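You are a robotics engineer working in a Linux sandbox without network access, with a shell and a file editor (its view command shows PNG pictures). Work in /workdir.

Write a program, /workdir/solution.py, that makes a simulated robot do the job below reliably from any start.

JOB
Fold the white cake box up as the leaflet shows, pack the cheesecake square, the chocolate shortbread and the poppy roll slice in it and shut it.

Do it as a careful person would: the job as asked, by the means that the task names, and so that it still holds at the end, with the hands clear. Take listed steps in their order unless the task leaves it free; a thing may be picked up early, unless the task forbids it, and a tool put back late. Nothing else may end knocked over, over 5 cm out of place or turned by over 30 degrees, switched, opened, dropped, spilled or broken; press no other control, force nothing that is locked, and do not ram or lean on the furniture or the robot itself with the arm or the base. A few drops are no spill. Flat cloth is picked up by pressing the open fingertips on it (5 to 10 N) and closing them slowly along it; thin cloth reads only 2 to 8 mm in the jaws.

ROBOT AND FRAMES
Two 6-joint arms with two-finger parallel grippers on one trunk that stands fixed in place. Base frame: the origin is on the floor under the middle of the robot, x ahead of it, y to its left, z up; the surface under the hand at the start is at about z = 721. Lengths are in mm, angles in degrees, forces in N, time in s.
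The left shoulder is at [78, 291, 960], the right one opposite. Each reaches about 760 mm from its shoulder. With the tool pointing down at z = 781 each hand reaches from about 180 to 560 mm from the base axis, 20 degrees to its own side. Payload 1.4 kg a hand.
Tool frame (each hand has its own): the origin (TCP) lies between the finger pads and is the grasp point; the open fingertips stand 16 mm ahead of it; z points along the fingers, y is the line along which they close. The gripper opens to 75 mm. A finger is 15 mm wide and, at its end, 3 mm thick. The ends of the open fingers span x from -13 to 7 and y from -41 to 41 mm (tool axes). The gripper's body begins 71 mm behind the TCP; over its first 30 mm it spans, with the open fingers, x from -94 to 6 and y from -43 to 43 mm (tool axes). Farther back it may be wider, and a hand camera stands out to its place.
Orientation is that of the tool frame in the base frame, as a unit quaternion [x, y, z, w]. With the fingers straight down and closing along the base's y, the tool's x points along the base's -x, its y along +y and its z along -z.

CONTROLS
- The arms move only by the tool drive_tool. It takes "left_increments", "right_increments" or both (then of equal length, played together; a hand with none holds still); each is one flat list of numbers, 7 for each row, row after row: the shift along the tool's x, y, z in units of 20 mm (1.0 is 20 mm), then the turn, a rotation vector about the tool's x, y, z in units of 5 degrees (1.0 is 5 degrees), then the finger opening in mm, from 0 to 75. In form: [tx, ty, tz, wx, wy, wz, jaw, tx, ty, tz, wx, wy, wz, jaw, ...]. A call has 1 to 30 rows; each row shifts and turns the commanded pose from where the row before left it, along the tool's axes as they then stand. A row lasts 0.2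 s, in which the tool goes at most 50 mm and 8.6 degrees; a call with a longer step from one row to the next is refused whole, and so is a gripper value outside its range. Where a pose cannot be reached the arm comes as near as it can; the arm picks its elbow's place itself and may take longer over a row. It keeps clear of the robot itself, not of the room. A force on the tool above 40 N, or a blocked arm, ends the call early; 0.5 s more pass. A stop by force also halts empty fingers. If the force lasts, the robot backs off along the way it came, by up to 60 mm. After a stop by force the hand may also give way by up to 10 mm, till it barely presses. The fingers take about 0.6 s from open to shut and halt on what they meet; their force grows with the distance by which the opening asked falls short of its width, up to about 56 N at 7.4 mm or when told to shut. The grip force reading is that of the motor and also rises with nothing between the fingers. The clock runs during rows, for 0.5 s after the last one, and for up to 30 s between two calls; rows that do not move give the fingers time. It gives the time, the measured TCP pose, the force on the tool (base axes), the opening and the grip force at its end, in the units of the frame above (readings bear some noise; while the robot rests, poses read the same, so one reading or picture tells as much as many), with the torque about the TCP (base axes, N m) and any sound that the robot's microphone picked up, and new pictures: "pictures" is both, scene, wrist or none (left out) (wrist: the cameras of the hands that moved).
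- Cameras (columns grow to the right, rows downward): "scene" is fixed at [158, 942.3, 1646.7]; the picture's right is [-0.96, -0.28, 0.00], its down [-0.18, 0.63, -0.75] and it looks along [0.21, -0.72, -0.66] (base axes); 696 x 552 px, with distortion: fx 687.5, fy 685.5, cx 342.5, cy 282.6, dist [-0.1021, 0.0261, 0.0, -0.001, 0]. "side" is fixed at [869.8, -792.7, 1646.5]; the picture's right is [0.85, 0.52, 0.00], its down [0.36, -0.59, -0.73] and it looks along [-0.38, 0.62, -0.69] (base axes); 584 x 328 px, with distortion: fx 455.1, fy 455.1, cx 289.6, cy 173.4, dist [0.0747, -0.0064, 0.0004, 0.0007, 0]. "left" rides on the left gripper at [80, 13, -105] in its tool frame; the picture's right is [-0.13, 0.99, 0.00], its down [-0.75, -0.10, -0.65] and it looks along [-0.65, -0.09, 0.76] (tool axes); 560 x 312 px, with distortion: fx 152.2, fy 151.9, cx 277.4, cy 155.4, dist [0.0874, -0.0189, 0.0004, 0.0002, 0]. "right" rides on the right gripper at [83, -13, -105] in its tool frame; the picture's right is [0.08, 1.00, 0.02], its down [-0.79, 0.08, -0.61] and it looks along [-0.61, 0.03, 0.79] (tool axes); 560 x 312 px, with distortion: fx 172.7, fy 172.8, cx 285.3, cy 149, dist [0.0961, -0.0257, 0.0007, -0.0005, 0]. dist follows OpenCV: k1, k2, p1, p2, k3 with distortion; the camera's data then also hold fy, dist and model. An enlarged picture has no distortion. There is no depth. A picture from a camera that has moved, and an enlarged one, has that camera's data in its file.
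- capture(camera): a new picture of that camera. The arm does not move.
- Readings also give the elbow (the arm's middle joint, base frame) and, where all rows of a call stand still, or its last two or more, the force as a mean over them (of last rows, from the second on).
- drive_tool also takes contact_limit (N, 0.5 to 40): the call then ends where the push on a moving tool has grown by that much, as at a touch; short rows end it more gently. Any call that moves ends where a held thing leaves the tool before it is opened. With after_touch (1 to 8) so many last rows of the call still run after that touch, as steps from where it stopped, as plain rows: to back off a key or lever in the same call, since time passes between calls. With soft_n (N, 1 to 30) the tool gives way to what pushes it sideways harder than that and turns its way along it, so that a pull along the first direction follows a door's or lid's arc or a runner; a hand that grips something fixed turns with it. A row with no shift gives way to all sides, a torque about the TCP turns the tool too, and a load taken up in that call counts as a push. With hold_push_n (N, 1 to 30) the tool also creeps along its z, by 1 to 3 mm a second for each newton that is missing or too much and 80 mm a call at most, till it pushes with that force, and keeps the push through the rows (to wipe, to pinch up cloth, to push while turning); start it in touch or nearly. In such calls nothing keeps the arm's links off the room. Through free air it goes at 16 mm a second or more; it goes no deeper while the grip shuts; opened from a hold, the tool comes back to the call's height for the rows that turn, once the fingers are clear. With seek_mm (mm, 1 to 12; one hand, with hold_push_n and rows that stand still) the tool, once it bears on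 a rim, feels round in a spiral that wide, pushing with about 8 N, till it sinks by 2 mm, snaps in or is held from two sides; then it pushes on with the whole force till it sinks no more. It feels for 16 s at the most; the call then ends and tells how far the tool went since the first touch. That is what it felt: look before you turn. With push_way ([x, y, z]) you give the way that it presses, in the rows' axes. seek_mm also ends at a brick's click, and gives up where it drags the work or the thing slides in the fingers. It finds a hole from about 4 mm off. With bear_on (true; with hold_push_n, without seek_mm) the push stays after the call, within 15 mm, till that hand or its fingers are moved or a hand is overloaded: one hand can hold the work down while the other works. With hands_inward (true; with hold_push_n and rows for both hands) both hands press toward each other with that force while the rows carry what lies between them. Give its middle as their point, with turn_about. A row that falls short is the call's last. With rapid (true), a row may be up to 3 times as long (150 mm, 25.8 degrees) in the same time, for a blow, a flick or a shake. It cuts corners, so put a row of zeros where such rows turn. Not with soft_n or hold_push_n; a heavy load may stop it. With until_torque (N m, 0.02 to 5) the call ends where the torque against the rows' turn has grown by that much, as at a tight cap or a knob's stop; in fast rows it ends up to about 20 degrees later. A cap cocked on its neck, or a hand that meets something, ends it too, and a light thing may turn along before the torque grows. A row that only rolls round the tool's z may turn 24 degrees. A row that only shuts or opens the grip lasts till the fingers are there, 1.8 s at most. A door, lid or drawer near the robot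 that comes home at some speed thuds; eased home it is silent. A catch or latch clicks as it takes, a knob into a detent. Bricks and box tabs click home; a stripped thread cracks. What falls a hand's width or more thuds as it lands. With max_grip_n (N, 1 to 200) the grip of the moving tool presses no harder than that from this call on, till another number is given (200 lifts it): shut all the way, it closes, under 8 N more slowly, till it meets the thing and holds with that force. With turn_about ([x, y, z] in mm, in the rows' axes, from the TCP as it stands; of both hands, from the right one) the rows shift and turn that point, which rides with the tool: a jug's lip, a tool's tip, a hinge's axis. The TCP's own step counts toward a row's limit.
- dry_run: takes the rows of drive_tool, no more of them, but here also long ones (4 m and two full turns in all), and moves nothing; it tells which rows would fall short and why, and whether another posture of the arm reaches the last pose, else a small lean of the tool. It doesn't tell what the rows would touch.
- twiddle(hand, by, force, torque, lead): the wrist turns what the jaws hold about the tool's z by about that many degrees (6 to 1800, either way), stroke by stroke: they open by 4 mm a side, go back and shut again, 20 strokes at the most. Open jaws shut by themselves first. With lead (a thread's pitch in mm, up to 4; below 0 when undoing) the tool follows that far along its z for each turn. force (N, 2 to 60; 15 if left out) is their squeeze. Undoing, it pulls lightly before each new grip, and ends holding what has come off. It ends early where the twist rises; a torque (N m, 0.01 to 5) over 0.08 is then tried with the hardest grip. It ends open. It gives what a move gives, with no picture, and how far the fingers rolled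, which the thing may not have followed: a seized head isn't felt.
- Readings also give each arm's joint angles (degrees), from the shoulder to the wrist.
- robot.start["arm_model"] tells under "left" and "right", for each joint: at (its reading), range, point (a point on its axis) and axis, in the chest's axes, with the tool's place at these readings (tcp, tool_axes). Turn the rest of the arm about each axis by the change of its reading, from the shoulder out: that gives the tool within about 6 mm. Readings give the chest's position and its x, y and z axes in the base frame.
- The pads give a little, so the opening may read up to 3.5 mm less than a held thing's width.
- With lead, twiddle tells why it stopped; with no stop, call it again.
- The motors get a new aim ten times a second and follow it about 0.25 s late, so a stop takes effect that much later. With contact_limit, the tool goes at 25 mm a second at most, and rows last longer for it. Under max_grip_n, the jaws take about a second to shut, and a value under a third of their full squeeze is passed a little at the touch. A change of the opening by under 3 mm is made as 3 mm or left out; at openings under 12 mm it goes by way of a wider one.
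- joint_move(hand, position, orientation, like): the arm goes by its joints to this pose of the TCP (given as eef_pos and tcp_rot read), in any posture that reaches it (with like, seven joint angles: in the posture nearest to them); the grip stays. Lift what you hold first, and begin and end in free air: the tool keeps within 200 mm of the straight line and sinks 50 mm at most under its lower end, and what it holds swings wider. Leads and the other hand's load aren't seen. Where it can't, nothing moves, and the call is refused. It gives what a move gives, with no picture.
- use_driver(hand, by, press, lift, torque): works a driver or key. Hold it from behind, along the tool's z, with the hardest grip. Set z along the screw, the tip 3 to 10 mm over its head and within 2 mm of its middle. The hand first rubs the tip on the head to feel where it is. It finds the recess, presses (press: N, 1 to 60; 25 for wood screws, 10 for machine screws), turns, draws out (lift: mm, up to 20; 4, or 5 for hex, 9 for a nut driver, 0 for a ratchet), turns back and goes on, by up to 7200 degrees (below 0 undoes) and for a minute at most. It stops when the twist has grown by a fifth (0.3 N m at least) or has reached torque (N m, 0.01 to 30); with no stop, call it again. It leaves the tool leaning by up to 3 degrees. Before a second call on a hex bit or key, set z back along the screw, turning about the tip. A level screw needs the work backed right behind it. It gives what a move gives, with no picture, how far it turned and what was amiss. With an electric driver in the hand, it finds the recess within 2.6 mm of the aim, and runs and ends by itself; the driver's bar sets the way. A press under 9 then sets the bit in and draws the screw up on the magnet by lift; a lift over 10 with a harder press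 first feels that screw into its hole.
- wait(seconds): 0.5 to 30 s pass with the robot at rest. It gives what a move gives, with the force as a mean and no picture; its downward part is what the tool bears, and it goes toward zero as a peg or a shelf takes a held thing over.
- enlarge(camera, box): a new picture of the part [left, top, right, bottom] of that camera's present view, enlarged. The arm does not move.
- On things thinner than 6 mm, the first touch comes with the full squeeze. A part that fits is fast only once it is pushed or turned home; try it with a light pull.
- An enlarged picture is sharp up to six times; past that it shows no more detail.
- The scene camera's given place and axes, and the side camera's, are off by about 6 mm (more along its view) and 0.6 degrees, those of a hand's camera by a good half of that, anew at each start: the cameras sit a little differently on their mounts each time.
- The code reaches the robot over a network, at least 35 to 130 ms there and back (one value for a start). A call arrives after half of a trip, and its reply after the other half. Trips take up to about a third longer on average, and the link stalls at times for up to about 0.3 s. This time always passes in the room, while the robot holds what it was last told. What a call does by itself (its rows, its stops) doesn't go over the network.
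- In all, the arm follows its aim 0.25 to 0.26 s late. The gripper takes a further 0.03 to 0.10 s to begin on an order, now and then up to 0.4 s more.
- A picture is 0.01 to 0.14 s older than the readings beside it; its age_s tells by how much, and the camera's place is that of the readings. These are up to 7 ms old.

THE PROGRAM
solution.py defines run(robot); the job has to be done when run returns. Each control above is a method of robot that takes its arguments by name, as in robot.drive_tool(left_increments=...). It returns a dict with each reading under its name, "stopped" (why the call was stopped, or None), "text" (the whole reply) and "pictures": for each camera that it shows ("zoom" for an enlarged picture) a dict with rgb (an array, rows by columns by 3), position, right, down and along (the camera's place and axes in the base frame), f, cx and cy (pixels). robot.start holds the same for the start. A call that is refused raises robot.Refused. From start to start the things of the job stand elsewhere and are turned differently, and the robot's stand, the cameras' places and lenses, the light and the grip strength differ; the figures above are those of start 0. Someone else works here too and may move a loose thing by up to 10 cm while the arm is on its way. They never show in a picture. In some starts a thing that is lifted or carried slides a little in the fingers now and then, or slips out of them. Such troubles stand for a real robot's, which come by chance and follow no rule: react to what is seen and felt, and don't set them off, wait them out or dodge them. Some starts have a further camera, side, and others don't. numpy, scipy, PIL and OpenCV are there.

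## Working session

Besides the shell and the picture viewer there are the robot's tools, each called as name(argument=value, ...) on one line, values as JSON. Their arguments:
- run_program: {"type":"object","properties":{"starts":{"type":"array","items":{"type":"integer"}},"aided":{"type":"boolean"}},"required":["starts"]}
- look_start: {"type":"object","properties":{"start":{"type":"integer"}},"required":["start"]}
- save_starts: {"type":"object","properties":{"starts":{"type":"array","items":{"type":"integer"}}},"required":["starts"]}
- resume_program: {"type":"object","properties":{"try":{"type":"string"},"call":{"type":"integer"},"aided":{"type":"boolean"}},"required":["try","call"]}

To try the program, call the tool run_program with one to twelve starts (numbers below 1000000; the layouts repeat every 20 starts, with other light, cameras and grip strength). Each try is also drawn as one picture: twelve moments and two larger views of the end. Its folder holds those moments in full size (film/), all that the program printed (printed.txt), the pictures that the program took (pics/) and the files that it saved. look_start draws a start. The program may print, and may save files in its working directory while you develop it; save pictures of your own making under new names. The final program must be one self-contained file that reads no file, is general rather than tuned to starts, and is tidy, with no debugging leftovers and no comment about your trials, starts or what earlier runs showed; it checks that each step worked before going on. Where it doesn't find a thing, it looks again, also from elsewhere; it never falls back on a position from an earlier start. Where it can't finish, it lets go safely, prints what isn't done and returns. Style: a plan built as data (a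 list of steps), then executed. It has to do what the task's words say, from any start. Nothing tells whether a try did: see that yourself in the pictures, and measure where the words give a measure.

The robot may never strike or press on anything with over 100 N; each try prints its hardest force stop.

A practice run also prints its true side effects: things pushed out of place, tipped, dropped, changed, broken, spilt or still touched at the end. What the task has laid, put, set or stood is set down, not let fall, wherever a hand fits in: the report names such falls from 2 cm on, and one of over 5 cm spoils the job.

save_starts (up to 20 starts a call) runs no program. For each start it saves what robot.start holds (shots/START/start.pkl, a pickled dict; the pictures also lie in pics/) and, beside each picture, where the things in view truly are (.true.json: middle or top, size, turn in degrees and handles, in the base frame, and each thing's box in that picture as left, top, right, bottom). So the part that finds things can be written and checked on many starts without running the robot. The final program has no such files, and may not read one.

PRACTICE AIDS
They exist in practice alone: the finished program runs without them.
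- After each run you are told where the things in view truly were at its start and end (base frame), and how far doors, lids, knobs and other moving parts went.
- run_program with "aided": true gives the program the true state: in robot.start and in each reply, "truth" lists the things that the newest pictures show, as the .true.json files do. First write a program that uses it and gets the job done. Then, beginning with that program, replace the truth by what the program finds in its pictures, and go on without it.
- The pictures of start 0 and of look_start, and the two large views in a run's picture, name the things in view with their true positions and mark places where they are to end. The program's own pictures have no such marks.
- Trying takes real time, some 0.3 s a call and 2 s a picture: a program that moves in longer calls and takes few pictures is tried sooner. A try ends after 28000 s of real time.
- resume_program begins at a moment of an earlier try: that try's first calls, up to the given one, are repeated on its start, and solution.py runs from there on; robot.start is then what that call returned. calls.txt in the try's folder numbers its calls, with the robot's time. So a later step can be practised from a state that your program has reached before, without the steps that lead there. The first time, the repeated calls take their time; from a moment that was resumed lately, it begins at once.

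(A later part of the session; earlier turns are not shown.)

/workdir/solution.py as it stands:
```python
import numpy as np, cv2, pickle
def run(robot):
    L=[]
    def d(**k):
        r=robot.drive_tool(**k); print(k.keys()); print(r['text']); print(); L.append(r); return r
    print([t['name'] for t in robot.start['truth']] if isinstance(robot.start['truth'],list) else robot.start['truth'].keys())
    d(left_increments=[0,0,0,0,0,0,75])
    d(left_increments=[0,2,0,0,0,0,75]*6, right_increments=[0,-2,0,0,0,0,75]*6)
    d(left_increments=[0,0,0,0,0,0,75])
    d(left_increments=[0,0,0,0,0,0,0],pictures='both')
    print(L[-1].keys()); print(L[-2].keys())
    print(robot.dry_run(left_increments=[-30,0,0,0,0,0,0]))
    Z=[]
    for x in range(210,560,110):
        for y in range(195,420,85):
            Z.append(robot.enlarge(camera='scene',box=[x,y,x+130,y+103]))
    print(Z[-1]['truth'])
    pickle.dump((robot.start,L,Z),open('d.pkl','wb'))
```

```bash
cd /workdir; cat runs/004*/printed.txt | cut -c1-1500| grep -v chest; cat runs/004*/calls.txt | cut -c1-200 | head -8
```

```text
['white cake box', 'cheesecake square', 'white cake box inside', 'chocolate shortbread', 'poppy roll slice', 'white cake box front wall', 'white cake box wall top', 'white cake box lid', 'white cake box inner wall', 'white cake box back wall', 'white cake box right front ear', 'white cake box left lid wing', 'white cake box right lid wing', 'white cake box left front ear', 'white cake box left back ear', 'white cake box right back ear']
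dict_keys(['left_increments'])
time: 0.8
left_eef_pos: [371.8, 131.3, 932.7]
left_tcp_rot: [0.001, 1.0, -0.008, 0.001]
left_ft_force: [-0.4, 0.5, -1.2]
left_mean force: [-0.4, 0.14, -0.14]
left_ft_torque: [-0.02, -0.01, 0.03]
left_width: 75.0
left_grasp_force: 0.1
left_joint angles: [25.1, 27.2, 0.0, 81.5, 70.9, 89.2, 25.0]
left_elbow: [186.9, 239.9, 1194.8]
right_eef_pos: [355.5, -172.2, 932.5]
right_tcp_rot: [0.0, 1.0, 0.008, 0.003]
right_ft_force: [-0.8, 0.6, -0.3]
right_mean force: [-0.2, -0.05, 0.16]
right_ft_torque: [0.01, -0.02, -0.03]
right_width: 75.0
right_grasp_force: 0.1
right_joint angles: [20.3, 20.1, 0.0, 91.7, 67.6, 89.3, 20.3]
right_elbow: [164.0, -262.2, 1208.0]
left joints allow a turn about the tool's z of: [150.0, -90.0]

dict_keys(['left_increments', 'right_increments'])
time: 2.5
left_eef_pos: [368.8, 373.3, 928.4]
left_tcp_rot: [-0.001, 1.0, -0.004, -0.003]
left_ft_force: [-5.7, -2.0, -1.8]
left_ft_torque: [0.06, 0.0, 0.09]
left_width: 75.0
left_grasp_force: 0.0
left_joint angles: [-11.9, 20.5, 0.0, 92.1, 67.8, 89.6, -11.9]
left_elbow: [170.1, 323.0, 1206.9]
right_eef_pos: [355.9, -414.5, 928.0]
right_tcp_rot: [0.003, 1.0, -0.001, 0.006]
right_ft_force: [-7.0, 2.8, -2.3]
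right_ft_torque: [-0.08, -0.07, -0.04]
right_width: 75.0
right_grasp_force: 0.0
right_joint angles: [-18.7, 19.3, 0.0, 93.7, 66.4, 89.9, -18.4]
right_elbow: [161.1, -333.9, 1209.0]
left joints allow a turn about the tool's z of: [110.0, -130.0]
right joints allow a turn about the tool's z of: [140.0, -100.0]

dict_keys(['left_increments'])
time: 3.3
left_eef_pos: [369.0, 373.4, 928.4]
left_tcp_rot: [-0.001, 1.0, -0.004, -0.002]
left_ft_force: [-3.6, -1.0, -1.1]
left_mean force: [-3.63, -0.9, -1.15]
left_ft_torque: [0.03, 0.01, 0.02]
left_width: 75.0
left_grasp_force: 0.0
left_joint angles: [-11.9, 20.5, 0.0, 92.1, 67.7, 89.6, -11.8]
left_elbow: [170.1, 323.0, 1206.9]
right_eef_pos: [356.0, -414.5, 928.0]
right_tcp_rot: [0.003, 1.0, -0.001, 0.006]
right_ft_force: [-3.8, 1.7, -1.6]
right_mean force: [-4.35, 2.1, -1.57]
right_ft_torque: [-0.02, -0.06, -0.04]
right_width: 75.0
right_grasp_force: 0.1
right_joint angles: [-18.7, 19.3, 0.0, 93.7, 66.4, 89.9, -18.4]
right_elbow: [161.1, -333.9, 1209.0]
left joints allow a turn about the tool's z of: [110.0, -130.0]

dict_keys(['left_increments', 'pictures'])
time: 4.4
left_eef_pos: [369.8, 373.4, 928.9]
left_tcp_rot: [0.001, 1.0, -0.004, -0.001]
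left_ft_force: [-2.9, -0.8, -0.8]
left_mean force: [-4.6, -1.22, -1.4]
left_ft_torque: [0.03, 0.02, 0.02]
left_width: 0.0
left_grasp_force: 37.5
left_joint angles: [-11.9, 20.5, 0.0, 92.0, 67.7, 89.6, -12.0]
left_elbow: [170.1, 323.0, 1206.9]
right_eef_pos: [356.0, -414.5, 928.0]
right_tcp_rot: [0.003, 1.0, -0.001, 0.006]
right_ft_force: [-3.3, 1.6, -1.2]
right_mean force: [-4.16, 1.66, -1.37]
right_ft_torque: [-0.09, 0.01, -0.03]
right_width: 75.0
right_grasp_force: 0.1
right_joint angles: [-18.7, 19.3, 0.0, 93.7, 66.4, 89.9, -18.4]
right_elbow: [161.1, -333.9, 1209.0]
left joints allow a turn about the tool's z of: [110.0, -130.0]

{'stopped': None, 'text': 'left hand would fall short: row 1 (row 1: joint 4 at its end (1 is at the shoulder); short by 480.0 mm and 0.0 degrees; no clear posture reaches the last pose from here)', 'left hand would fall short': 'row 1 (row 1: joint 4 at its end (1 is at the shoulder); short by 480.0 mm and 0.0 degrees; no clear posture reaches the last pose from here)', 'truth': [{'name': 'white cake box', 'centre': [369.0, 17.0, 722.0], 'size': [172.0, 179.0, 2.0], 'yaw': 175.0, 'tilt': 0, 'foot_top_z': [721.0, 723.0]}, {'name': 'cheesecake square', 'centre': [599.0, 23.0, 734.0], 'size': [51.0, 51.0, 23.0], 'yaw': -178.0, 'tilt': 0, 'foot_top_z': [723.0, 746.0]}, {'name': 'white cake box inside', 'top': [369.0, 16.0, 723.0], 'size': [146.0, 146.0], 'yaw': 175.0}, {'name': 'chocolate shortbread', 'centre': [590.0, 114.0, 732.0], 'size': [56.0, 56.0, 19.0], 'yaw': -84.0, 'tilt': 0, 'foot_top_z': [723.0, 742.0]}, {'name': 'poppy roll slice', 'centre': [575.0, -102.0, 732.0], 'size': [52.0, 52.0, 19.0], 'yaw': -52.0, 'tilt': 3, 'foot_top_z': [720.0, 744.0]}, {'name': 'fork', 'centre': [376.0, -560.0, 766.0], 'size': [190.0, 24.0, 12.0], 'yaw':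 7.0, 'tilt': 0, 'foot_top_z': [761.0, 772.0]}, {'name': 'white cake box lid flap', 'centre': [341.0, -317.0, 722.0], 'handles': [[340.0, -332.0, 722.0]], 'moves': 'turns', 'axis': [-1.0, 0.08, 0.0], 'pivot': [343.0, -296.0, 722.0], 'now': 0.0, 'shut_open': [90.0, 0.0]}, {'name': 'white cake box inner wall', 'centre': [384.0, 188.0, 722.0
[{'name': 'white cake box', 'centre': [369.0, 17.0, 722.0], 'size': [172.0, 179.0, 2.0], 'yaw': 175.0, 'tilt': 0, 'foot_top_z': [721.0, 723.0]}, {'name': 'cheesecake square', 'centre': [599.0, 23.0, 734.0], 'size': [51.0, 51.0, 23.0], 'yaw': -178.0, 'tilt': 0, 'foot_top_z': [723.0, 746.0]}, {'name': 'white cake box inside', 'top': [369.0, 16.0, 723.0], 'size': [146.0, 146.0], 'yaw': 175.0}, {'name': 'chocolate shortbread', 'centre': [590.0, 114.0, 732.0], 'size': [56.0, 56.0, 19.0], 'yaw': -84.0, 'tilt': 0, 'foot_top_z': [723.0, 742.0]}, {'name': 'poppy roll slice', 'centre': [575.0, -102.0, 732.0], 'size': [52.0, 52.0, 19.0], 'yaw': -52.0, 'tilt': 3, 'foot_top_z': [720.0, 744.0]}, {'name': 'fork', 'centre': [376.0, -560.0, 766.0], 'size': [190.0, 24.0, 12.0], 'yaw': 7.0, 'tilt': 0, 'foot_top_z': [761.0, 772.0]}, {'name': 'white cake box lid flap', 'centre': [341.0, -317.0, 722.0], 'handles': [[340.0, -332.0, 722.0]], 'moves': 'turns', 'axis': [-1.0, 0.08, 0.0], 'pivot': [343.0, -296.0, 722.0], 'now': 0.0, 'shut_open': [90.0, 0.0]}, {'name': 'white cake box inner wall', 'centre': [384.0, 188.0, 722.0], 'handles': [[385.0, 206.0, 722.0]], 'moves': 'turns', 'axis': [1.0, -0.08, 0.0], 'pivot': [382.0, 163.0, 722.0], 'now': -0.0, 'shut_open': [90.0, 0.0]}, {'name': 'white cake box lid', 'centre': [350.0, -210.0, 722.0], 'moves': 'turns', 'axis': [-1.0, 0.08, 0.0], 'pivot': [357.0, -124.0, 722.0], 'now': 0.0, 'shut_open': [90.0, 0.0]}, {'name':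 'white cake box left lid wing', 'cen
1 0.8 s drive_tool
2 2.5 s drive_tool
3 3.3 s drive_tool
4 4.4 s drive_tool
5 4.5 s dry_run
6 4.5 s enlarge
7 4.6 s enlarge
8 4.6 s enlarge
```

```bash
cd /workdir; cat > mos.py <<'E'
import pickle,numpy as np,cv2,json,glob
S,L,Z=pickle.load(open('runs/004_start12/d.pkl','rb'))
s=3.2;W,H=int(600*s),int(320*s)
a=np.radians(-4.8)
# picture x = v (-380..220), y = u (-160..160)
def world(px,py):
    v=px/s-380;u=py/s-160
    return np.array([369+u*np.cos(a)-v*np.sin(a),17+u*np.sin(a)+v*np.cos(a),723])
out=np.zeros((H,W,3),np.uint8)
for r in Z:
    z=r['pictures']['zoom']
    Kz=np.array([[z['f'],0,z['cx']],[0,z['f'],z['cy']],[0,0,1]])
    Rz=np.array([z['right'],z['down'],z['along']])
    o=world(0,0)
    M=Kz@Rz@np.c_[world(1,0)-o,world(0,1)-o,o-z['position']]
    w=cv2.warpPerspective(z['rgb'],M,(W,H),flags=cv2.WARP_INVERSE_MAP|cv2.INTER_CUBIC)
    m=cv2.warpPerspective(np.full(z['rgb'].shape[:2],255,np.uint8),M,(W,H),flags=cv2.WARP_INVERSE_MAP)
    m=cv2.erode(m,np.ones((7,7)))==255
    out[m]=w[m]
cv2.imwrite('pics/blank.png',np.clip(out[...,::-1]*1.4,0,255).astype(np.uint8))
# mean geometry from truth
from collections import defaultdict
G=defaultdict(list)
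for st in range(20):
    T={}
    for f in glob.glob(f'shots/{st}/pics/*.true.json'):
        for t in json.load(open(f))['things']: T[t['name']]=t
    b=T['white cake box'];c=np.array(b['centre'])
    l=T.get('white cake box lid')
    if not l: continue
    ev=c-np.array(l['centre']);ev[2]=0;ev/=np.linalg.norm(ev);eu=np.array([ev[1],-ev[0],0])
    R=np.array([eu,ev,[0,0,1]])
    for n,t in T.items():
        if 'pivot' in t and 'white' in n:
            G[n].append(np.r_[R@(np.array(t['centre'])-c),R@(np.array(t['pivot'])-c),R@(np.array(t.get('handles',[c])[0])-c)])
np.set_printoptions(precision=1,suppress=True,linewidth=200)
for n,g in G.items(): print(n[15:].ljust(18),len(g),np.mean(g,0),np.std(g,0).max().round(1))
E
python3 mos.py
```

```text
lid                18 [  -0.  -227.7    0.    -0.1 -141.6    0.     0.     0.     0. ] 0.4
back wall          17 [   0.  -115.7    0.     0.   -89.6    0.     0.     0.     0. ] 0.5
right lid wing     15 [-103.2 -231.4    0.   -82.6 -228.1    0.  -119.6 -243.7    0. ] 0.4
right back ear     15 [-111.8 -114.8    0.  -112.5  -87.     0.  -107.5 -136.3    0. ] 0.4
left lid wing      12 [ 103.3 -231.4    0.    82.5 -228.     0.   119.6 -243.9    0. ] 0.5
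lid flap           9 [  -0.1 -335.5    0.    -0.3 -313.6    0.    -0.2 -350.6    0. ] 0.7
right side         14 [-112.     0.1    0.   -86.     0.     0.     0.     0.     0. ] 0.4
left back ear      9 [ 111.7 -114.8    0.   112.5  -87.1    0.   101.1 -136.     0. ] 0.5
front wall         18 [  0.1 115.8   0.    0.   89.6   0.    0.    0.    0. ] 0.6
right front ear    14 [-111.7  116.4    0.  -112.5   87.2    0.  -107.3  139.1    0. ] 0.6
wall top           18 [  0.  144.    0.    0.1 141.7   0.    0.    0.    0. ] 0.7
inner wall         17 [  0.1 171.9   0.    0.1 146.4   0.    0.1 189.8   0. ] 0.7
left side          11 [112.    0.1   0.   85.8   0.2   0.    0.    0.    0. ] 0.5
left front ear     10 [111.9 116.4   0.  112.6  87.2   0.  101.3 139.3   0. ] 0.5
```

View /workdir/pics/blank.png

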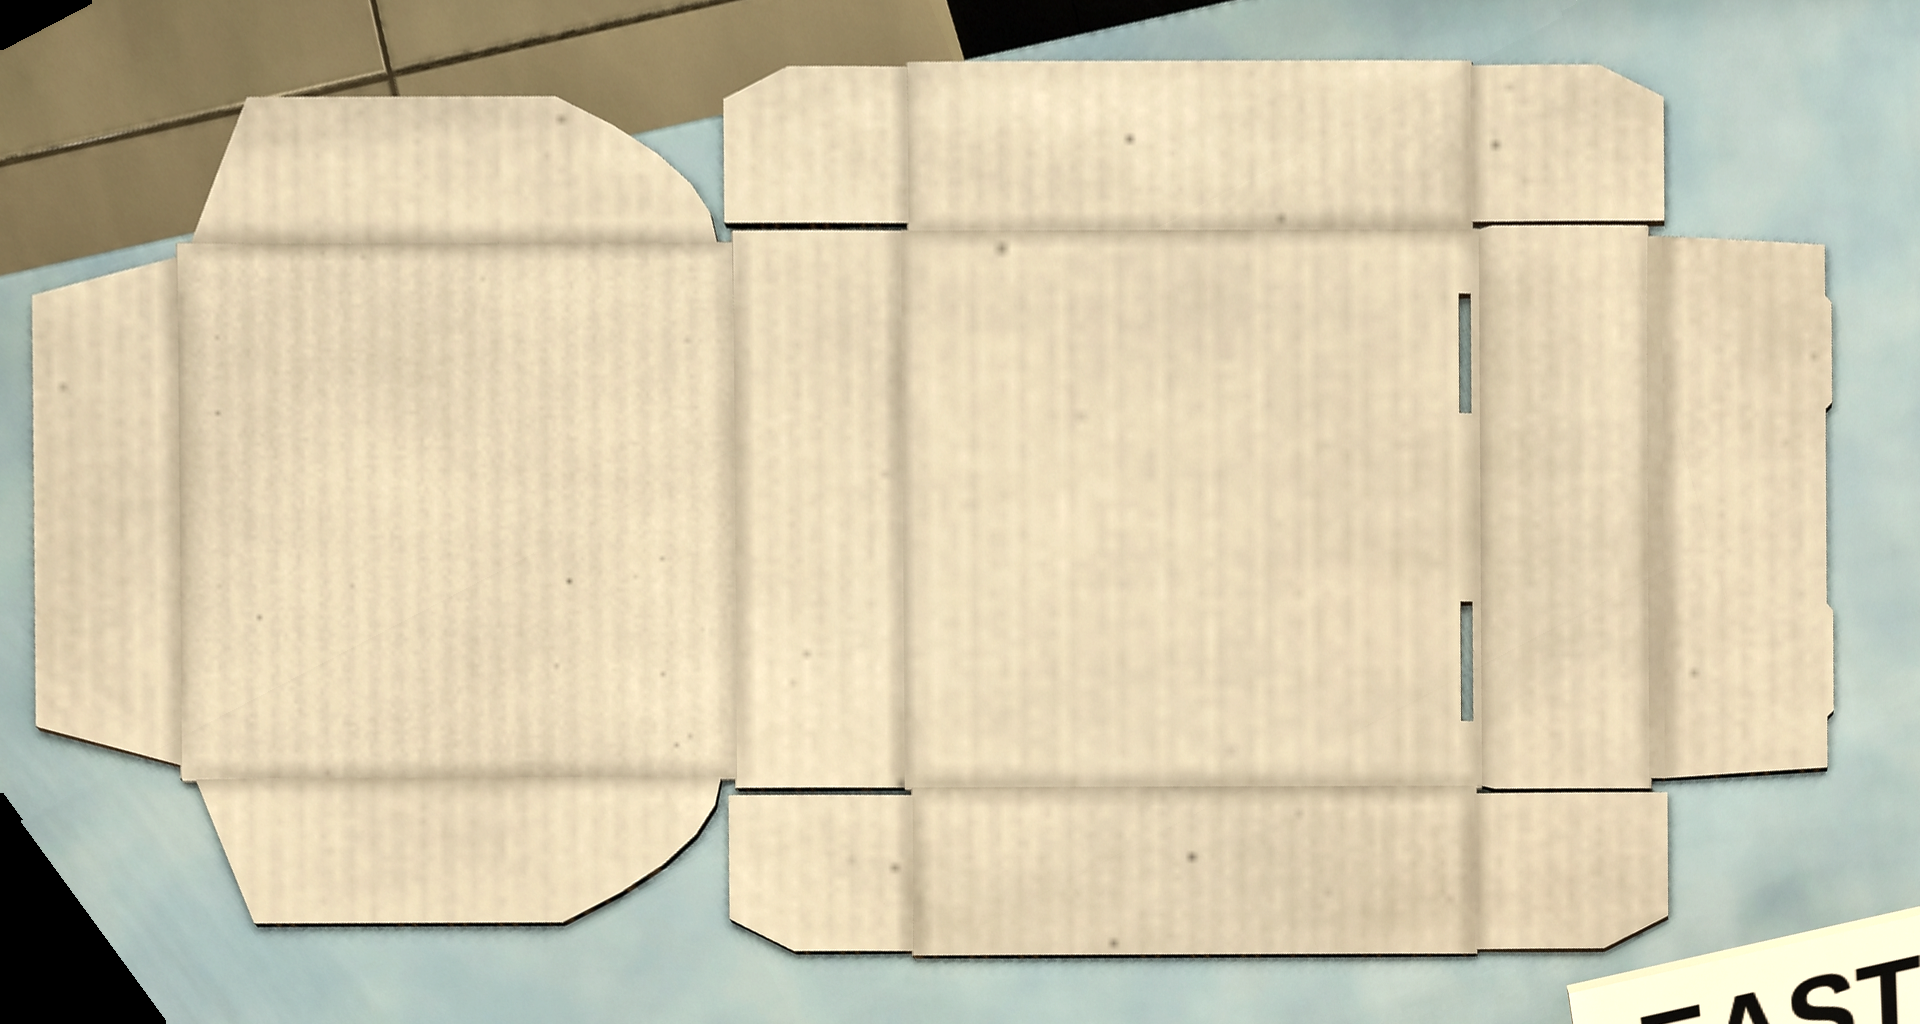

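```bash
cd /workdir
mkdir -p src exp; cat > exp/lib0.py <<'E'
import numpy as np, cv2, pickle
from scipy.spatial.transform import Rotation as Rot
np.set_printoptions(precision=1,suppress=True,linewidth=200)
HANDS=('left','right')
def unit(v):
    v=np.asarray(v,float); return v/np.linalg.norm(v)
def pose(p,R):
    T=np.eye(4); T[:3,:3]=R; T[:3,3]=p; return T
def rot(axis,deg): return Rot.from_rotvec(unit(axis)*np.radians(deg)).as_matrix()
def frame(z,x):
    z=unit(z); y=unit(np.cross(z,x)); return np.c_[np.cross(y,z),y,z]
def readpose(r,h): return pose(r[h+'_eef_pos'],Rot.from_quat(r[h+'_tcp_rot']).as_matrix())
LOG=open('log.txt','w')
def log(*a): print(*a,file=LOG,flush=True)
SH={'left side':'sL','right side':'sR','left front ear':'feL','right front ear':'feR','left back ear':'beL','right back ear':'beR','front wall':'fw','wall top':'wt','inner wall':'iw','back wall':'bw','lid':'lid','left lid wing':'wL','right lid wing':'wR','lid flap':'fl'}
def tstr(r):
    s=''
    for t in r.get('truth') or []:
        if t['name']=='white cake box': s+=f"box{[int(x) for x in t['centre']]} y{t['yaw']:.0f} t{t['tilt']} "
        elif t['name'][15:] in SH and 'now' in t and abs(t['now'])>0.4: s+=f"{SH[t['name'][15:]]}={t['now']:.0f} "
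    return s
class Bot:
    def __init__(s,robot):
        s.robot=robot; s.r=robot.start; s.rec=[]
        s.cmd={h:readpose(s.r,h) for h in HANDS}; s.jaw={h:s.r[h+'_width'] for h in HANDS}
    def at(s,h): return readpose(s.r,h)
    def go(s,step=40,turn=8,tag='',**kw):
        """left/right = (T,jaw)"""
        tg={h:kw.pop(h) for h in HANDS if h in kw}
        n=1
        for h,(T,j) in tg.items():
            D=np.linalg.inv(s.cmd[h])@T
            n=max(n,int(np.ceil(np.linalg.norm(D[:3,3])/step)),int(np.ceil(np.degrees(Rot.from_matrix(D[:3,:3]).magnitude())/turn)))
        P={}
        for h,(T,j) in tg.items():
            A=s.cmd[h]; w=Rot.from_matrix(A[:3,:3].T@T[:3,:3]).as_rotvec()
            P[h]=[(pose(A[:3,3]+(T[:3,3]-A[:3,3])*k/n,A[:3,:3]@Rot.from_rotvec(w*k/n).as_matrix()),s.jaw[h] if j is None else j) for k in range(1,n+1)]
        return s.path(tag=tag,**P,**kw)
    def path(s,tag='',**kw):
        P={h:kw.pop(h) for h in HANDS if h in kw}
        n=len(next(iter(P.values())))
        pics=kw.pop('pictures',None)
        for i in range(0,n,30):
            a={}
            for h in P:
                rows=[]
                for T,j in P[h][i:i+30]:
                    D=np.linalg.inv(s.cmd[h])@T
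                    rows+=list(D[:3,3]/20)+list(np.degrees(Rot.from_matrix(D[:3,:3]).as_rotvec())/5)+[j]
                    s.cmd[h]=T; s.jaw[h]=j
                a[h+'_increments']=[float(x) for x in rows]
            if pics and i+30>=n: a['pictures']=pics
            s.r=s.robot.drive_tool(**a,**kw)
            s.note(tag,P)
        return s.r
    def note(s,tag,hands):
        r=s.r
        s.rec.append((tag,{h:s.cmd[h].copy() for h in HANDS},r))
        o=f"{tag} t{r['time']}"
        for h in hands:
            A=s.at(h)
            o+=f" {h[0]}:{A[:3,3]} e{A[:3,3]-s.cmd[h][:3,3]} F{np.array(r[h+'_ft_force'])} w{r[h+'_width']}"
        ex={k:v for k,v in r.items() if v is not None and not k.startswith(('left_','right_','chest','left joints','right joints')) and k not in('text','time','pictures','truth')}
        log(o,tstr(r),ex or '')
E
cat > exp/grip.py <<'E'
def run(robot):
    b=Bot(robot); P=robot.start['pictures']['scene']
    def shot(tag,c,half):
        R=np.array([P['right'],P['down'],P['along']]); q=R@(c-P['position']); x=q[:2]/q[2]; r2=x@x
        x=x*(1+P['dist'][0]*r2+P['dist'][1]*r2*r2)*P['f']+[P['cx'],P['cy']]; k=half*P['f']/q[2]
        z=robot.enlarge(camera='scene',box=[int(x[0]-k*1.26),int(x[1]-k),int(x[0]+k*1.26),int(x[1]+k)])['pictures']['zoom']
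        out.append((tag,b.at('right'),z))
    out=[]
    b.go(left=(pose([300,450,950],frame([0,0,-1],[-1,0,0])),75))
    p=np.array([380,-50,800.]); d=unit(p-P['position']); side=unit(np.cross(d,[0,0,1])); dn=np.cross(d,side)
    if side[0]<0: side=-side
    # y along the line of sight
    z=unit(dn+0.6*side); R=frame(z,np.cross(d,z) if np.cross(d,z)[0]<0 else -np.cross(d,z))
    p=np.array([400,-80,850.])
    b.go(right=(pose(p,R),0)); T=b.at('right')
    shot('y',(T@[-20,0,-80,1])[:3],140); shot('ytip',(T@[-15,0,-20,1])[:3],55)
    for j in (0,75):
        R=frame(z,-d if (-d)@R[:,0]>0 else d)
        R=frame(z,d)
        b.go(right=(pose(p+[0,0,20],R),j)); b.go(right=(b.cmd['right'],j)); T=b.at('right')
        shot('x',(T@[-20,0,-80,1])[:3],140); shot('xtip',(T@[0,0,-20,1])[:3],55)
    pickle.dump(out,open('d.pkl','wb'))
E
cat exp/lib0.py exp/grip.py > solution.py
```

```text
(no output)
```

run_program(starts=[6])

```text
start 6: the program ran to its end; ended at 11 s after 12 calls; force stops 0; side effects: none; picture: runs/005_start6/film.png
truly, at the start (base frame, mm): white cake box middle [329.0, -12.0, 727.0], turned -179.0 degrees; cheesecake square middle [522.0, -16.0, 739.0], turned 129.0 degrees; white cake box inside top [329.0, -13.0, 728.0], turned -179.0 degrees; chocolate shortbread middle [519.0, 185.0, 737.0], turned -122.0 degrees; poppy roll slice middle [567.0, -105.0, 739.0], turned -83.0 degrees; white cake box front wall middle [327.0, 104.0, 727.0], turned to -0.0 degrees (shut 90.0, open 0.0); white cake box wall top middle [326.0, 132.0, 727.0], turned to -0.0 degrees (shut 90.0, open 0.0); white cake box inner wall middle [325.0, 160.0, 727.0], turned to -0.0 degrees (shut 90.0, open 0.0); white cake box right front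 ear middle [215.0, 102.0, 727.0], turned to -0.0 degrees (shut 90.0, open 0.0); white cake box left front ear middle [438.0, 107.0, 727.0], turned to -0.0 degrees (shut 90.0, open 0.0); white cake box back wall middle [332.0, -128.0, 727.0], turned to -0.0 degrees (shut 90.0, open 0.0); white cake box right side middle [217.0, -15.0, 727.0], turned to 0.0 degrees (shut 90.0, open 0.0); white cake box right back ear middle [220.0, -130.0, 727.0], turned to 0.0 degrees (shut 90.0, open 0.0); white cake box left side middle [441.0, -9.0, 727.0], turned to 0.0 degrees (shut 90.0, open 0.0); white cake box lid middle [335.0, -240.0, 727.0], turned to 0.0 degrees (shut 90.0, open 0.0); white cake box right lid wing middle [232.0, -246.0, 727.0], turned to 0.0 degrees (shut 90.0, open 0.0)
truly, at the end (base frame, mm): white cake box middle [329.0, -12.0, 727.0], turned -179.0 degrees; cheesecake square middle [522.0, -16.0, 739.0], turned 129.0 degrees; white cake box inside top [329.0, -13.0, 728.0], turned -179.0 degrees; chocolate shortbread middle [519.0, 185.0, 737.0], turned -122.0 degrees; poppy roll slice middle [567.0, -105.0, 739.0], turned -83.0 degrees; white cake box left back ear middle [444.0, -124.0, 727.0], turned to 0.0 degrees (shut 90.0, open 0.0); white cake box back wall middle [332.0, -128.0, 727.0], turned to -0.0 degrees (shut 90.0, open 0.0); white cake box left side middle [441.0, -9.0, 727.0], turned to 0.0 degrees (shut 90.0, open 0.0); white cake box left lid wing middle [438.0, -241.0, 727.0], turned to 0.0 degrees (shut 90.0, open 0.0); white cake box lid middle [335.0, -240.0, 727.0], turned to 0.0 degrees (shut 90.0, open 0.0); white cake box right back ear middle [220.0, -130.0, 727.0], turned to 0.0 degrees (shut 90.0, open 0.0); white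 cake box right side middle [217.0, -15.0, 727.0], turned to 0.0 degrees (shut 90.0, open 0.0); white cake box left front ear middle [438.0, 107.0, 727.0], turned to -0.0 degrees (shut 90.0, open 0.0); white cake box front wall middle [327.0, 104.0, 727.0], turned to -0.0 degrees (shut 90.0, open 0.0); white cake box wall top middle [326.0, 132.0, 727.0], turned to -0.0 degrees (shut 90.0, open 0.0); white cake box right lid wing middle [232.0, -246.0, 727.0], turned to 0.0 degrees (shut 90.0, open 0.0)
truly, parts that move: white cake box front wall turns from 90 (shut) to 0 (open) degrees: -0 at the start, -0 to -0 on the way, -0 at the end; white cake box wall top turns from 90 (shut) to 0 (open) degrees: -0 at the start, -0 to -0 on the way, -0 at the end; white cake box inner wall turns from 90 (shut) to 0 (open) degrees: -0 at the start, -0 to -0 on the way, -0 at the end; white cake box right front ear turns from 90 (shut) to 0 (open) degrees: -0 at the start, -0 to -0 on the way, -0 at the end; white cake box left front ear turns from 90 (shut) to 0 (open) degrees: -0 at the start, -0 to -0 on the way, -0 at the end; white cake box back wall turns from 90 (shut) to 0 (open) degrees: -0 at the start, -0 to -0 on the way, -0 at the end; white cake box right side turns from 90 (shut) to 0 (open) degrees: 0 at the start, 0 to 0 on the way, 0 at the end; white cake box right back ear turns from 90 (shut) to 0 (open) degrees: 0 at the start, 0 to 0 on the way, 0 at the end
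```

```bash
cd /workdir; cat > mont.py <<'E'
import sys,glob
from PIL import Image
# usage: mont.py cols scale files...
c=int(sys.argv[1]);k=float(sys.argv[2]);I=[Image.open(f).convert('RGB') for f in sys.argv[3:]]
I=[i.resize((int(i.width*k),int(i.height*k)),Image.LANCZOS) for i in I]
w=max(i.width for i in I);h=max(i.height for i in I)
W=Image.new('RGB',(w*c,h*((len(I)+c-1)//c)))
for n,i in enumerate(I): W.paste(i,(w*(n%c),h*(n//c)))
W.save('/workdir/pics/m.png')
E
cat > last <<'E'
#!/bin/bash
ls -d /workdir/runs/*/ | sort -t/ -k4 -n | tail -${1:-1} | head -1
E
chmod +x last; cat $(./last)log.txt; python3 mont.py 3 0.9 $(./last)pics/*zoom.png; python3 -c "
from PIL import Image
i=Image.open('pics/m.png').point(lambda v:255*(v/255)**0.5); i.save('pics/m.png')"
```

```text
 t2.5 l:[298.  449.1 949.5] e[-2.  -0.9 -0.5] F[-5.8 -3.9 -2.9] w75.1  
 t4.3 r:[401.4 -78.9 851.1] e[1.4 1.1 1.1] F[-2.3 -3.4 -0.4] w0.0  
 t6.9 r:[398.  -82.3 859.5] e[ -2.   -2.3 -10.5] F[ 2.1  3.2 -0.6] w0.0  {'right hand out of reach, approached as far as the arm can': 'row 9 (row 9: joint 6 at its end (1 is at the shoulder); short by 1.0 mm and 3.0 degrees)'}
 t7.7 r:[398.1 -82.3 859.6] e[ -1.9  -2.3 -10.4] F[ 2.4  3.5 -1.9] w0.0  
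 t9.5 r:[397.8 -82.4 859.3] e[ -2.2  -2.4 -10.7] F[-0.4  0.1 -0.3] w75.1  
 t10.3 r:[397.8 -82.4 859.3] e[ -2.2  -2.4 -10.7] F[ 0.2 -0.2 -0.2] w75.1  
```

View /workdir/pics/m.png

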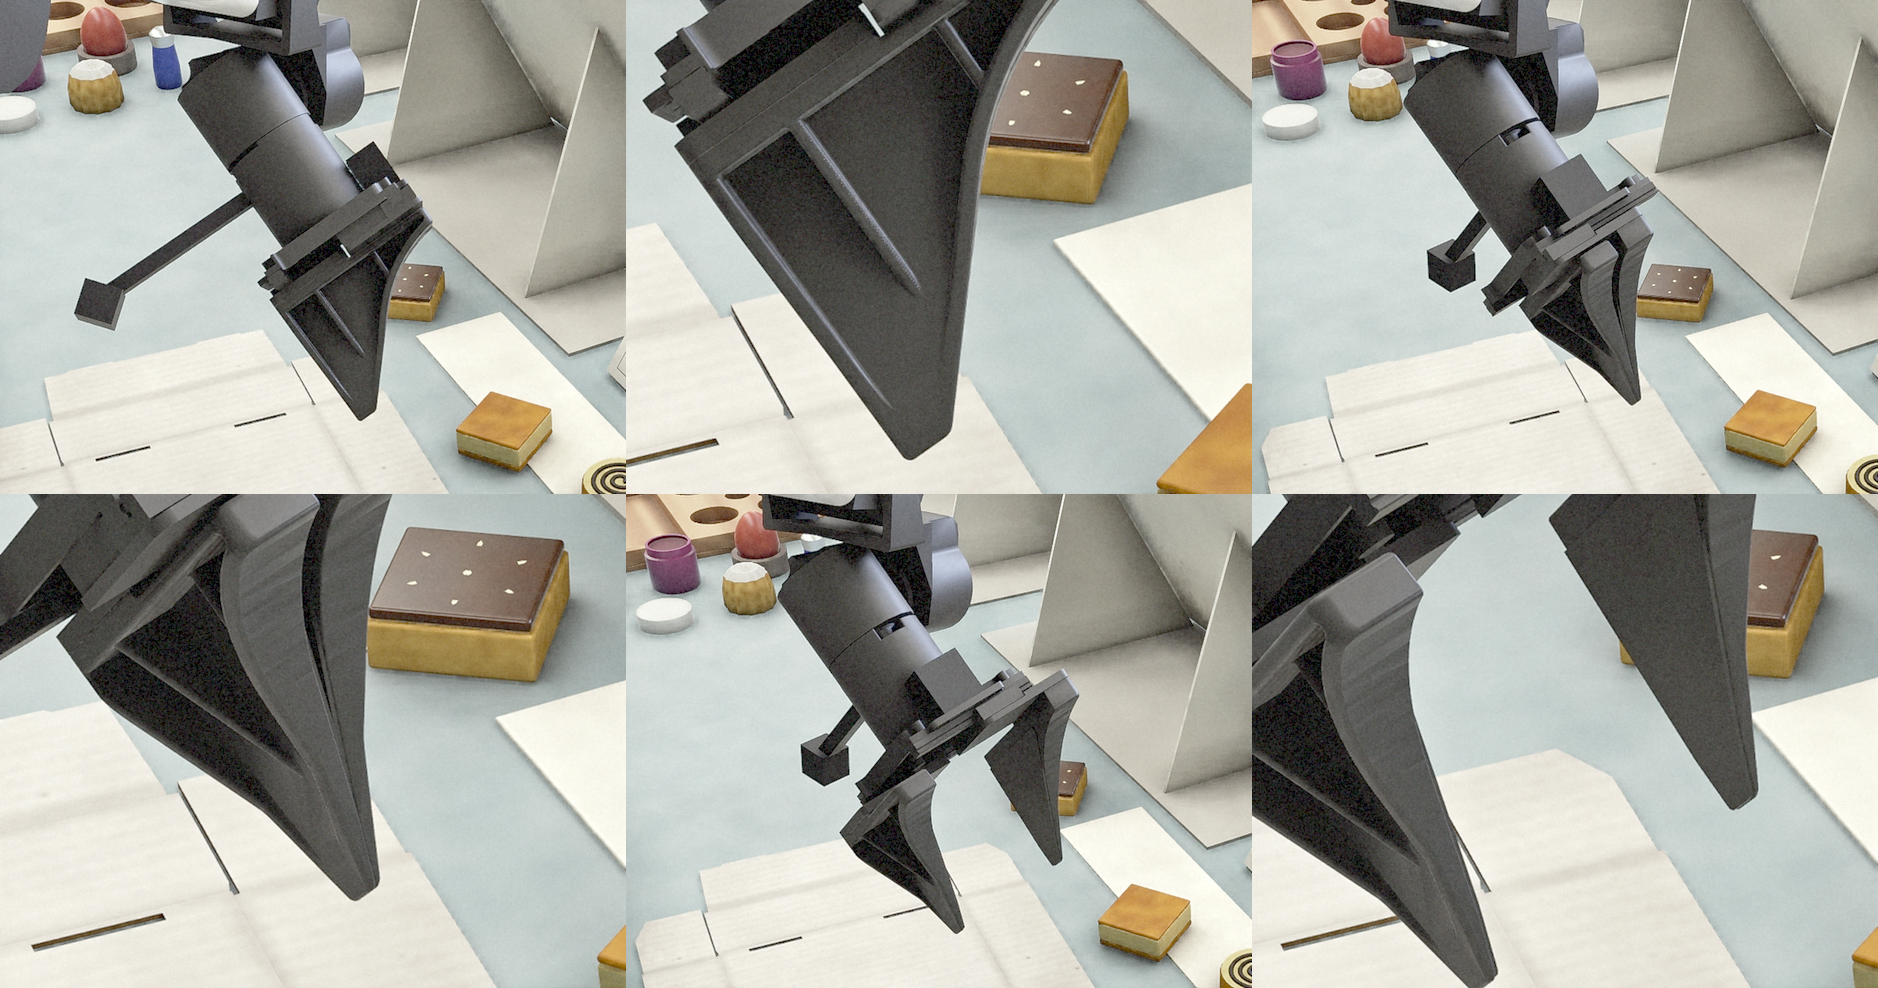

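```bash
cd /workdir
cat >> exp/lib0.py <<'E'
def boxT(r):
    for t in r['truth']:
        if t['name']=='white cake box': return pose(t['centre'],rot([0,0,1],t['yaw']-180))
def tip(B,p,R,pt=(0,0,16)):
    return B@pose(np.array(p,float)-R@np.array(pt,float),R)
DOWN=frame([0,0,-1],[-1,0,0])
def proj(P,c):
    R=np.array([P['right'],P['down'],P['along']]); q=R@(c-P['position']); x=q[:2]/q[2]; r2=x@x
    return x*(1+P['dist'][0]*r2+P['dist'][1]*r2*r2)*P['f']+[P['cx'],P['cy']],P['f']/q[2]
CAM={}
def shot(robot,c,half,cam='scene'):
    if cam not in CAM: CAM[cam]=robot.start['pictures'].get(cam) or robot.capture(camera=cam)['pictures'][cam]
    x,k=proj(CAM[cam],c); k*=half
    r=robot.enlarge(camera=cam,box=[max(0,int(x[0]-k*1.26)),max(0,int(x[1]-k)),int(x[0]+k*1.26),int(x[1]+k)])
    log('   shot',tstr(r)); return r
def W(B,p): return B[:3,:3]@np.array(p,float)+B[:3,3]
E
cat > exp/e1.py <<'E'
def run(robot):
    b=Bot(robot); B=boxT(b.r)
    b.go(right=(tip(B,[0,-70,30],DOWN),75),left=(tip(B,[60,150,100],DOWN),0),tag='above')
    b.go(right=(tip(B,[0,-70,0],DOWN),75),step=10,tag='touch')
    b.go(right=(tip(B,[0,-70,-4],DOWN),75),step=10,tag='press')
    b.go(right=(tip(B,[0,-70,-8],DOWN),75),step=10,tag='press')
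    b.go(right=(tip(B,[-45,-70,-8],DOWN),75),step=8,tag='drag',pictures='scene')
    b.go(right=(tip(B,[-45,-70,-14],DOWN),75),step=8,tag='hold')
    B=boxT(b.r)
    e=(6,0,16); v=70
    b.go(left=(tip(B,[150,v,25],DOWN,e),0),tag='above')
    b.go(left=(tip(B,[150,v,-6],DOWN,e),0),step=8,tag='down')
    shot(robot,W(B,[130,v,10]),70)
    b.go(left=(tip(B,[128,v,-4],DOWN,e),0),step=4,tag='push')
    shot(robot,W(B,[130,v,10]),70)
    for a in (15,30,60,90):
        r=42; t=np.radians(a)
        b.go(left=(tip(B,[86+r*np.cos(t),v,r*np.sin(t)],DOWN,e),0),step=4,tag=f'arc{a}')
        shot(robot,W(B,[100,v,10]),90)
    b.go(left=(tip(B,[160,v,50],DOWN,e),0),step=10,tag=f'off',pictures='scene')
    b.r=robot.wait(seconds=10); shot(robot,W(B,[50,0,10]),200)
E
cat exp/lib0.py exp/e1.py > solution.py
```

```text
(no output)
```

run_program(starts=[1], aided=true)

```text
start 1: the program ran to its end; ended at 32 s after 22 calls; force stops 0; side effects: cake box is still touched; cake box back is still touched; picture: runs/006_start1/film.png
truly, at the start (base frame, mm): white cake box middle [369.0, -15.0, 712.0], turned -176.0 degrees; cheesecake square middle [559.0, 89.0, 725.0], turned -57.0 degrees; white cake box inside top [369.0, -16.0, 713.0], turned -176.0 degrees; chocolate shortbread middle [583.0, -20.0, 723.0], turned -81.0 degrees; poppy roll slice middle [581.0, -111.0, 723.0], turned -71.0 degrees; white cake box back wall middle [376.0, -130.0, 712.0], turned to -0.0 degrees (shut 90.0, open 0.0); white cake box lid middle [383.0, -242.0, 712.0], turned to 0.0 degrees (shut 90.0, open 0.0); white cake box right back ear middle [264.0, -136.0, 712.0], turned to 0.0 degrees (shut 90.0, open 0.0); white cake box left back ear middle [487.0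, -122.0, 712.0], turned to 0.0 degrees (shut 90.0, open 0.0); white cake box inner wall middle [358.0, 157.0, 712.0], turned to -0.0 degrees (shut 90.0, open 0.0); white cake box right lid wing middle [280.0, -252.0, 712.0], turned to 0.0 degrees (shut 90.0, open 0.0); white cake box wall top middle [359.0, 129.0, 712.0], turned to -0.0 degrees (shut 90.0, open 0.0); white cake box left lid wing middle [486.0, -239.0, 712.0], turned to 0.0 degrees (shut 90.0, open 0.0); white cake box front wall middle [361.0, 101.0, 712.0], turned to -0.0 degrees (shut 90.0, open 0.0); white cake box right side middle [257.0, -22.0, 712.0], turned to 0.0 degrees (shut 90.0, open 0.0); white cake box left side middle [480.0, -8.0, 712.0], turned to 0.0 degrees (shut 90.0, open 0.0)
truly, at the end (base frame, mm): white cake box middle [354.0, -13.0, 712.0], turned -176.0 degrees; cheesecake square middle [559.0, 89.0, 725.0], turned -57.0 degrees; white cake box inside top [354.0, -14.0, 713.0], turned -176.0 degrees; chocolate shortbread middle [583.0, -20.0, 723.0], turned -81.0 degrees; poppy roll slice middle [581.0, -111.0, 723.0], turned -71.0 degrees; white cake box back wall middle [362.0, -129.0, 712.0], turned to -0.0 degrees (shut 90.0, open 0.0); white cake box left front ear middle [457.0, 111.0, 713.0], turned to 0.0 degrees (shut 90.0, open 0.0); white cake box left side middle [465.0, -5.0, 713.0], turned to 1.3 degrees (shut 90.0, open 0.0); white cake box right back ear middle [250.0, -136.0, 712.0], turned to 0.0 degrees (shut 90.0, open 0.0); white cake box left back ear middle [473.0, -120.0, 713.0], turned to 0.0 degrees (shut 90.0, open 0.0); white cake box right side middle [242.0, -21.0, 712.0], turned to 0.0 degrees (shut 90.0, open 0.0); white cake box lid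 middle [370.0, -240.0, 712.0], turned to 0.0 degrees (shut 90.0, open 0.0); white cake box front wall middle [345.0, 102.0, 712.0], turned to -0.0 degrees (shut 90.0, open 0.0); white cake box right lid wing middle [267.0, -251.0, 712.0], turned to 0.0 degrees (shut 90.0, open 0.0); white cake box left lid wing middle [473.0, -237.0, 712.0], turned to 0.0 degrees (shut 90.0, open 0.0); white cake box wall top middle [343.0, 131.0, 712.0], turned to -0.0 degrees (shut 90.0, open 0.0)
truly, parts that move: white cake box back wall turns from 90 (shut) to 0 (open) degrees: -0 at the start, -0 to -0 on the way, -0 at the end; white cake box lid turns from 90 (shut) to 0 (open) degrees: 0 at the start, 0 to 0 on the way, 0 at the end; white cake box right back ear turns from 90 (shut) to 0 (open) degrees: 0 at the start, 0 to 0 on the way, 0 at the end; white cake box left back ear turns from 90 (shut) to 0 (open) degrees: 0 at the start, 0 to 0 on the way, 0 at the end; white cake box inner wall turns from 90 (shut) to 0 (open) degrees: -0 at the start, -0 to -0 on the way, -0 at the end; white cake box right lid wing turns from 90 (shut) to 0 (open) degrees: 0 at the start, 0 to 0 on the way, 0 at the end; white cake box wall top turns from 90 (shut) to 0 (open) degrees: -0 at the start, -0 to -0 on the way, -0 at the end; white cake box left lid wing turns from 90 (shut) to 0 (open) degrees: 0 at the start, 0 to 0 on the way, 0 at the end
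```

```bash
cd /workdir; cat $(./last)log.txt; python3 mont.py 4 0.6 $(./last)pics/*zoom.png
```

```text
above t1.7 l:[415.8 144.6 831.8] e[-2.6  5.8  3.8] F[-7.   2.7  0.4] w0.0 r:[370.  -87.3 762.3] e[-3.9 -2.5  4.3] F[-0.6 -1.1  0.5] w75.0 box[369, -15, 712] y-176 t0  
touch t2.9 r:[373.2 -85.3 733.5] e[-0.7 -0.5  5.5] F[1.6 0.6 0.3] w75.0 box[369, -15, 712] y-176 t0  
press t3.7 r:[372.5 -85.6 730.1] e[-1.4 -0.8  6.1] F[-1.8 -0.9  2.6] w75.0 box[369, -15, 712] y-176 t0  
press t4.5 r:[372.5 -85.6 730. ] e[-1.4 -0.8 10. ] F[-3.3 -1.8  4.8] w75.0 box[369, -15, 712] y-176 t0  
drag t6.3 r:[355.3 -83.6 730.2] e[26.3  4.4 10.2] F[5.4 1.7 3.7] w75.0 box[357, -13, 712] y-177 t0  
hold t7.1 r:[354.6 -83.2 729.8] e[25.6  4.8 15.8] F[3.1 0.3 6.7] w75.0 box[356, -13, 712] y-177 t0  
above t8.5 l:[501.2  73.7 762.2] e[-6.9  8.6  9.2] F[-2.1  1.5  1.9] w0.0 box[356, -13, 712] y-177 t0  {'left hand out of reach, approached as far as the arm can': "row 4 (row 4: the arm can't take that pose from this posture; short by 11.0 mm and 0.0 degrees)"}
down t9.9 l:[502.5  72.  731.3] e[-5.6  6.9  9.3] F[ 4.3 -1.8 -2. ] w0.0 box[356, -13, 712] y-177 t0  
   shot box[356, -13, 712] y-177 t0 
push t12.1 l:[493.7  73.  729. ] e[7.5 9.1 5. ] F[13.2 -4.6 -1.5] w0.0 box[356, -13, 712] y-177 t0  
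   shot box[356, -13, 712] y-177 t0 
arc15 t13.6 l:[482.2  75.4 734.1] e[-2.5 11.6 -4.8] F[ 5.8 -1.3 -1.3] w0.0 box[354, -13, 712] y-176 t0 sL=1  
   shot box[354, -13, 712] y-176 t0 sL=1 
arc30 t14.9 l:[474.6  74.1 744.9] e[-5.9 10.5 -4.1] F[ 8.1 -3.9 -1.7] w0.0 box[354, -13, 712] y-176 t0 sL=1  
   shot box[354, -13, 712] y-176 t0 sL=1 
arc60 t16.8 l:[455.3  75.1 761.5] e[-9.9 12.3 -2.9] F[ 5.8 -2.9 -1. ] w0.0 box[354, -13, 712] y-176 t0 sL=1  
   shot box[354, -13, 712] y-176 t0 sL=1 
arc90 t18.7 l:[435.   72.9 767.5] e[-9.2 11.2 -2.5] F[ 5.9 -3.6 -1.5] w0.0 box[354, -13, 712] y-176 t0 sL=1  
   shot box[354, -13, 712] y-176 t0 sL=1 
off t21.0 l:[505.2  70.2 791.2] e[-12.9   4.6  13.2] F[-2.3  1.5  1.2] w0.0 box[354, -13, 712] y-176 t0 sL=1  {'left hand out of reach, approached as far as the arm can': "row 8 (row 8: the arm can't take that pose from this posture; short by 11.0 mm and 0.0 degrees)"}
   shot box[354, -13, 712] y-176 t0 sL=1 
```

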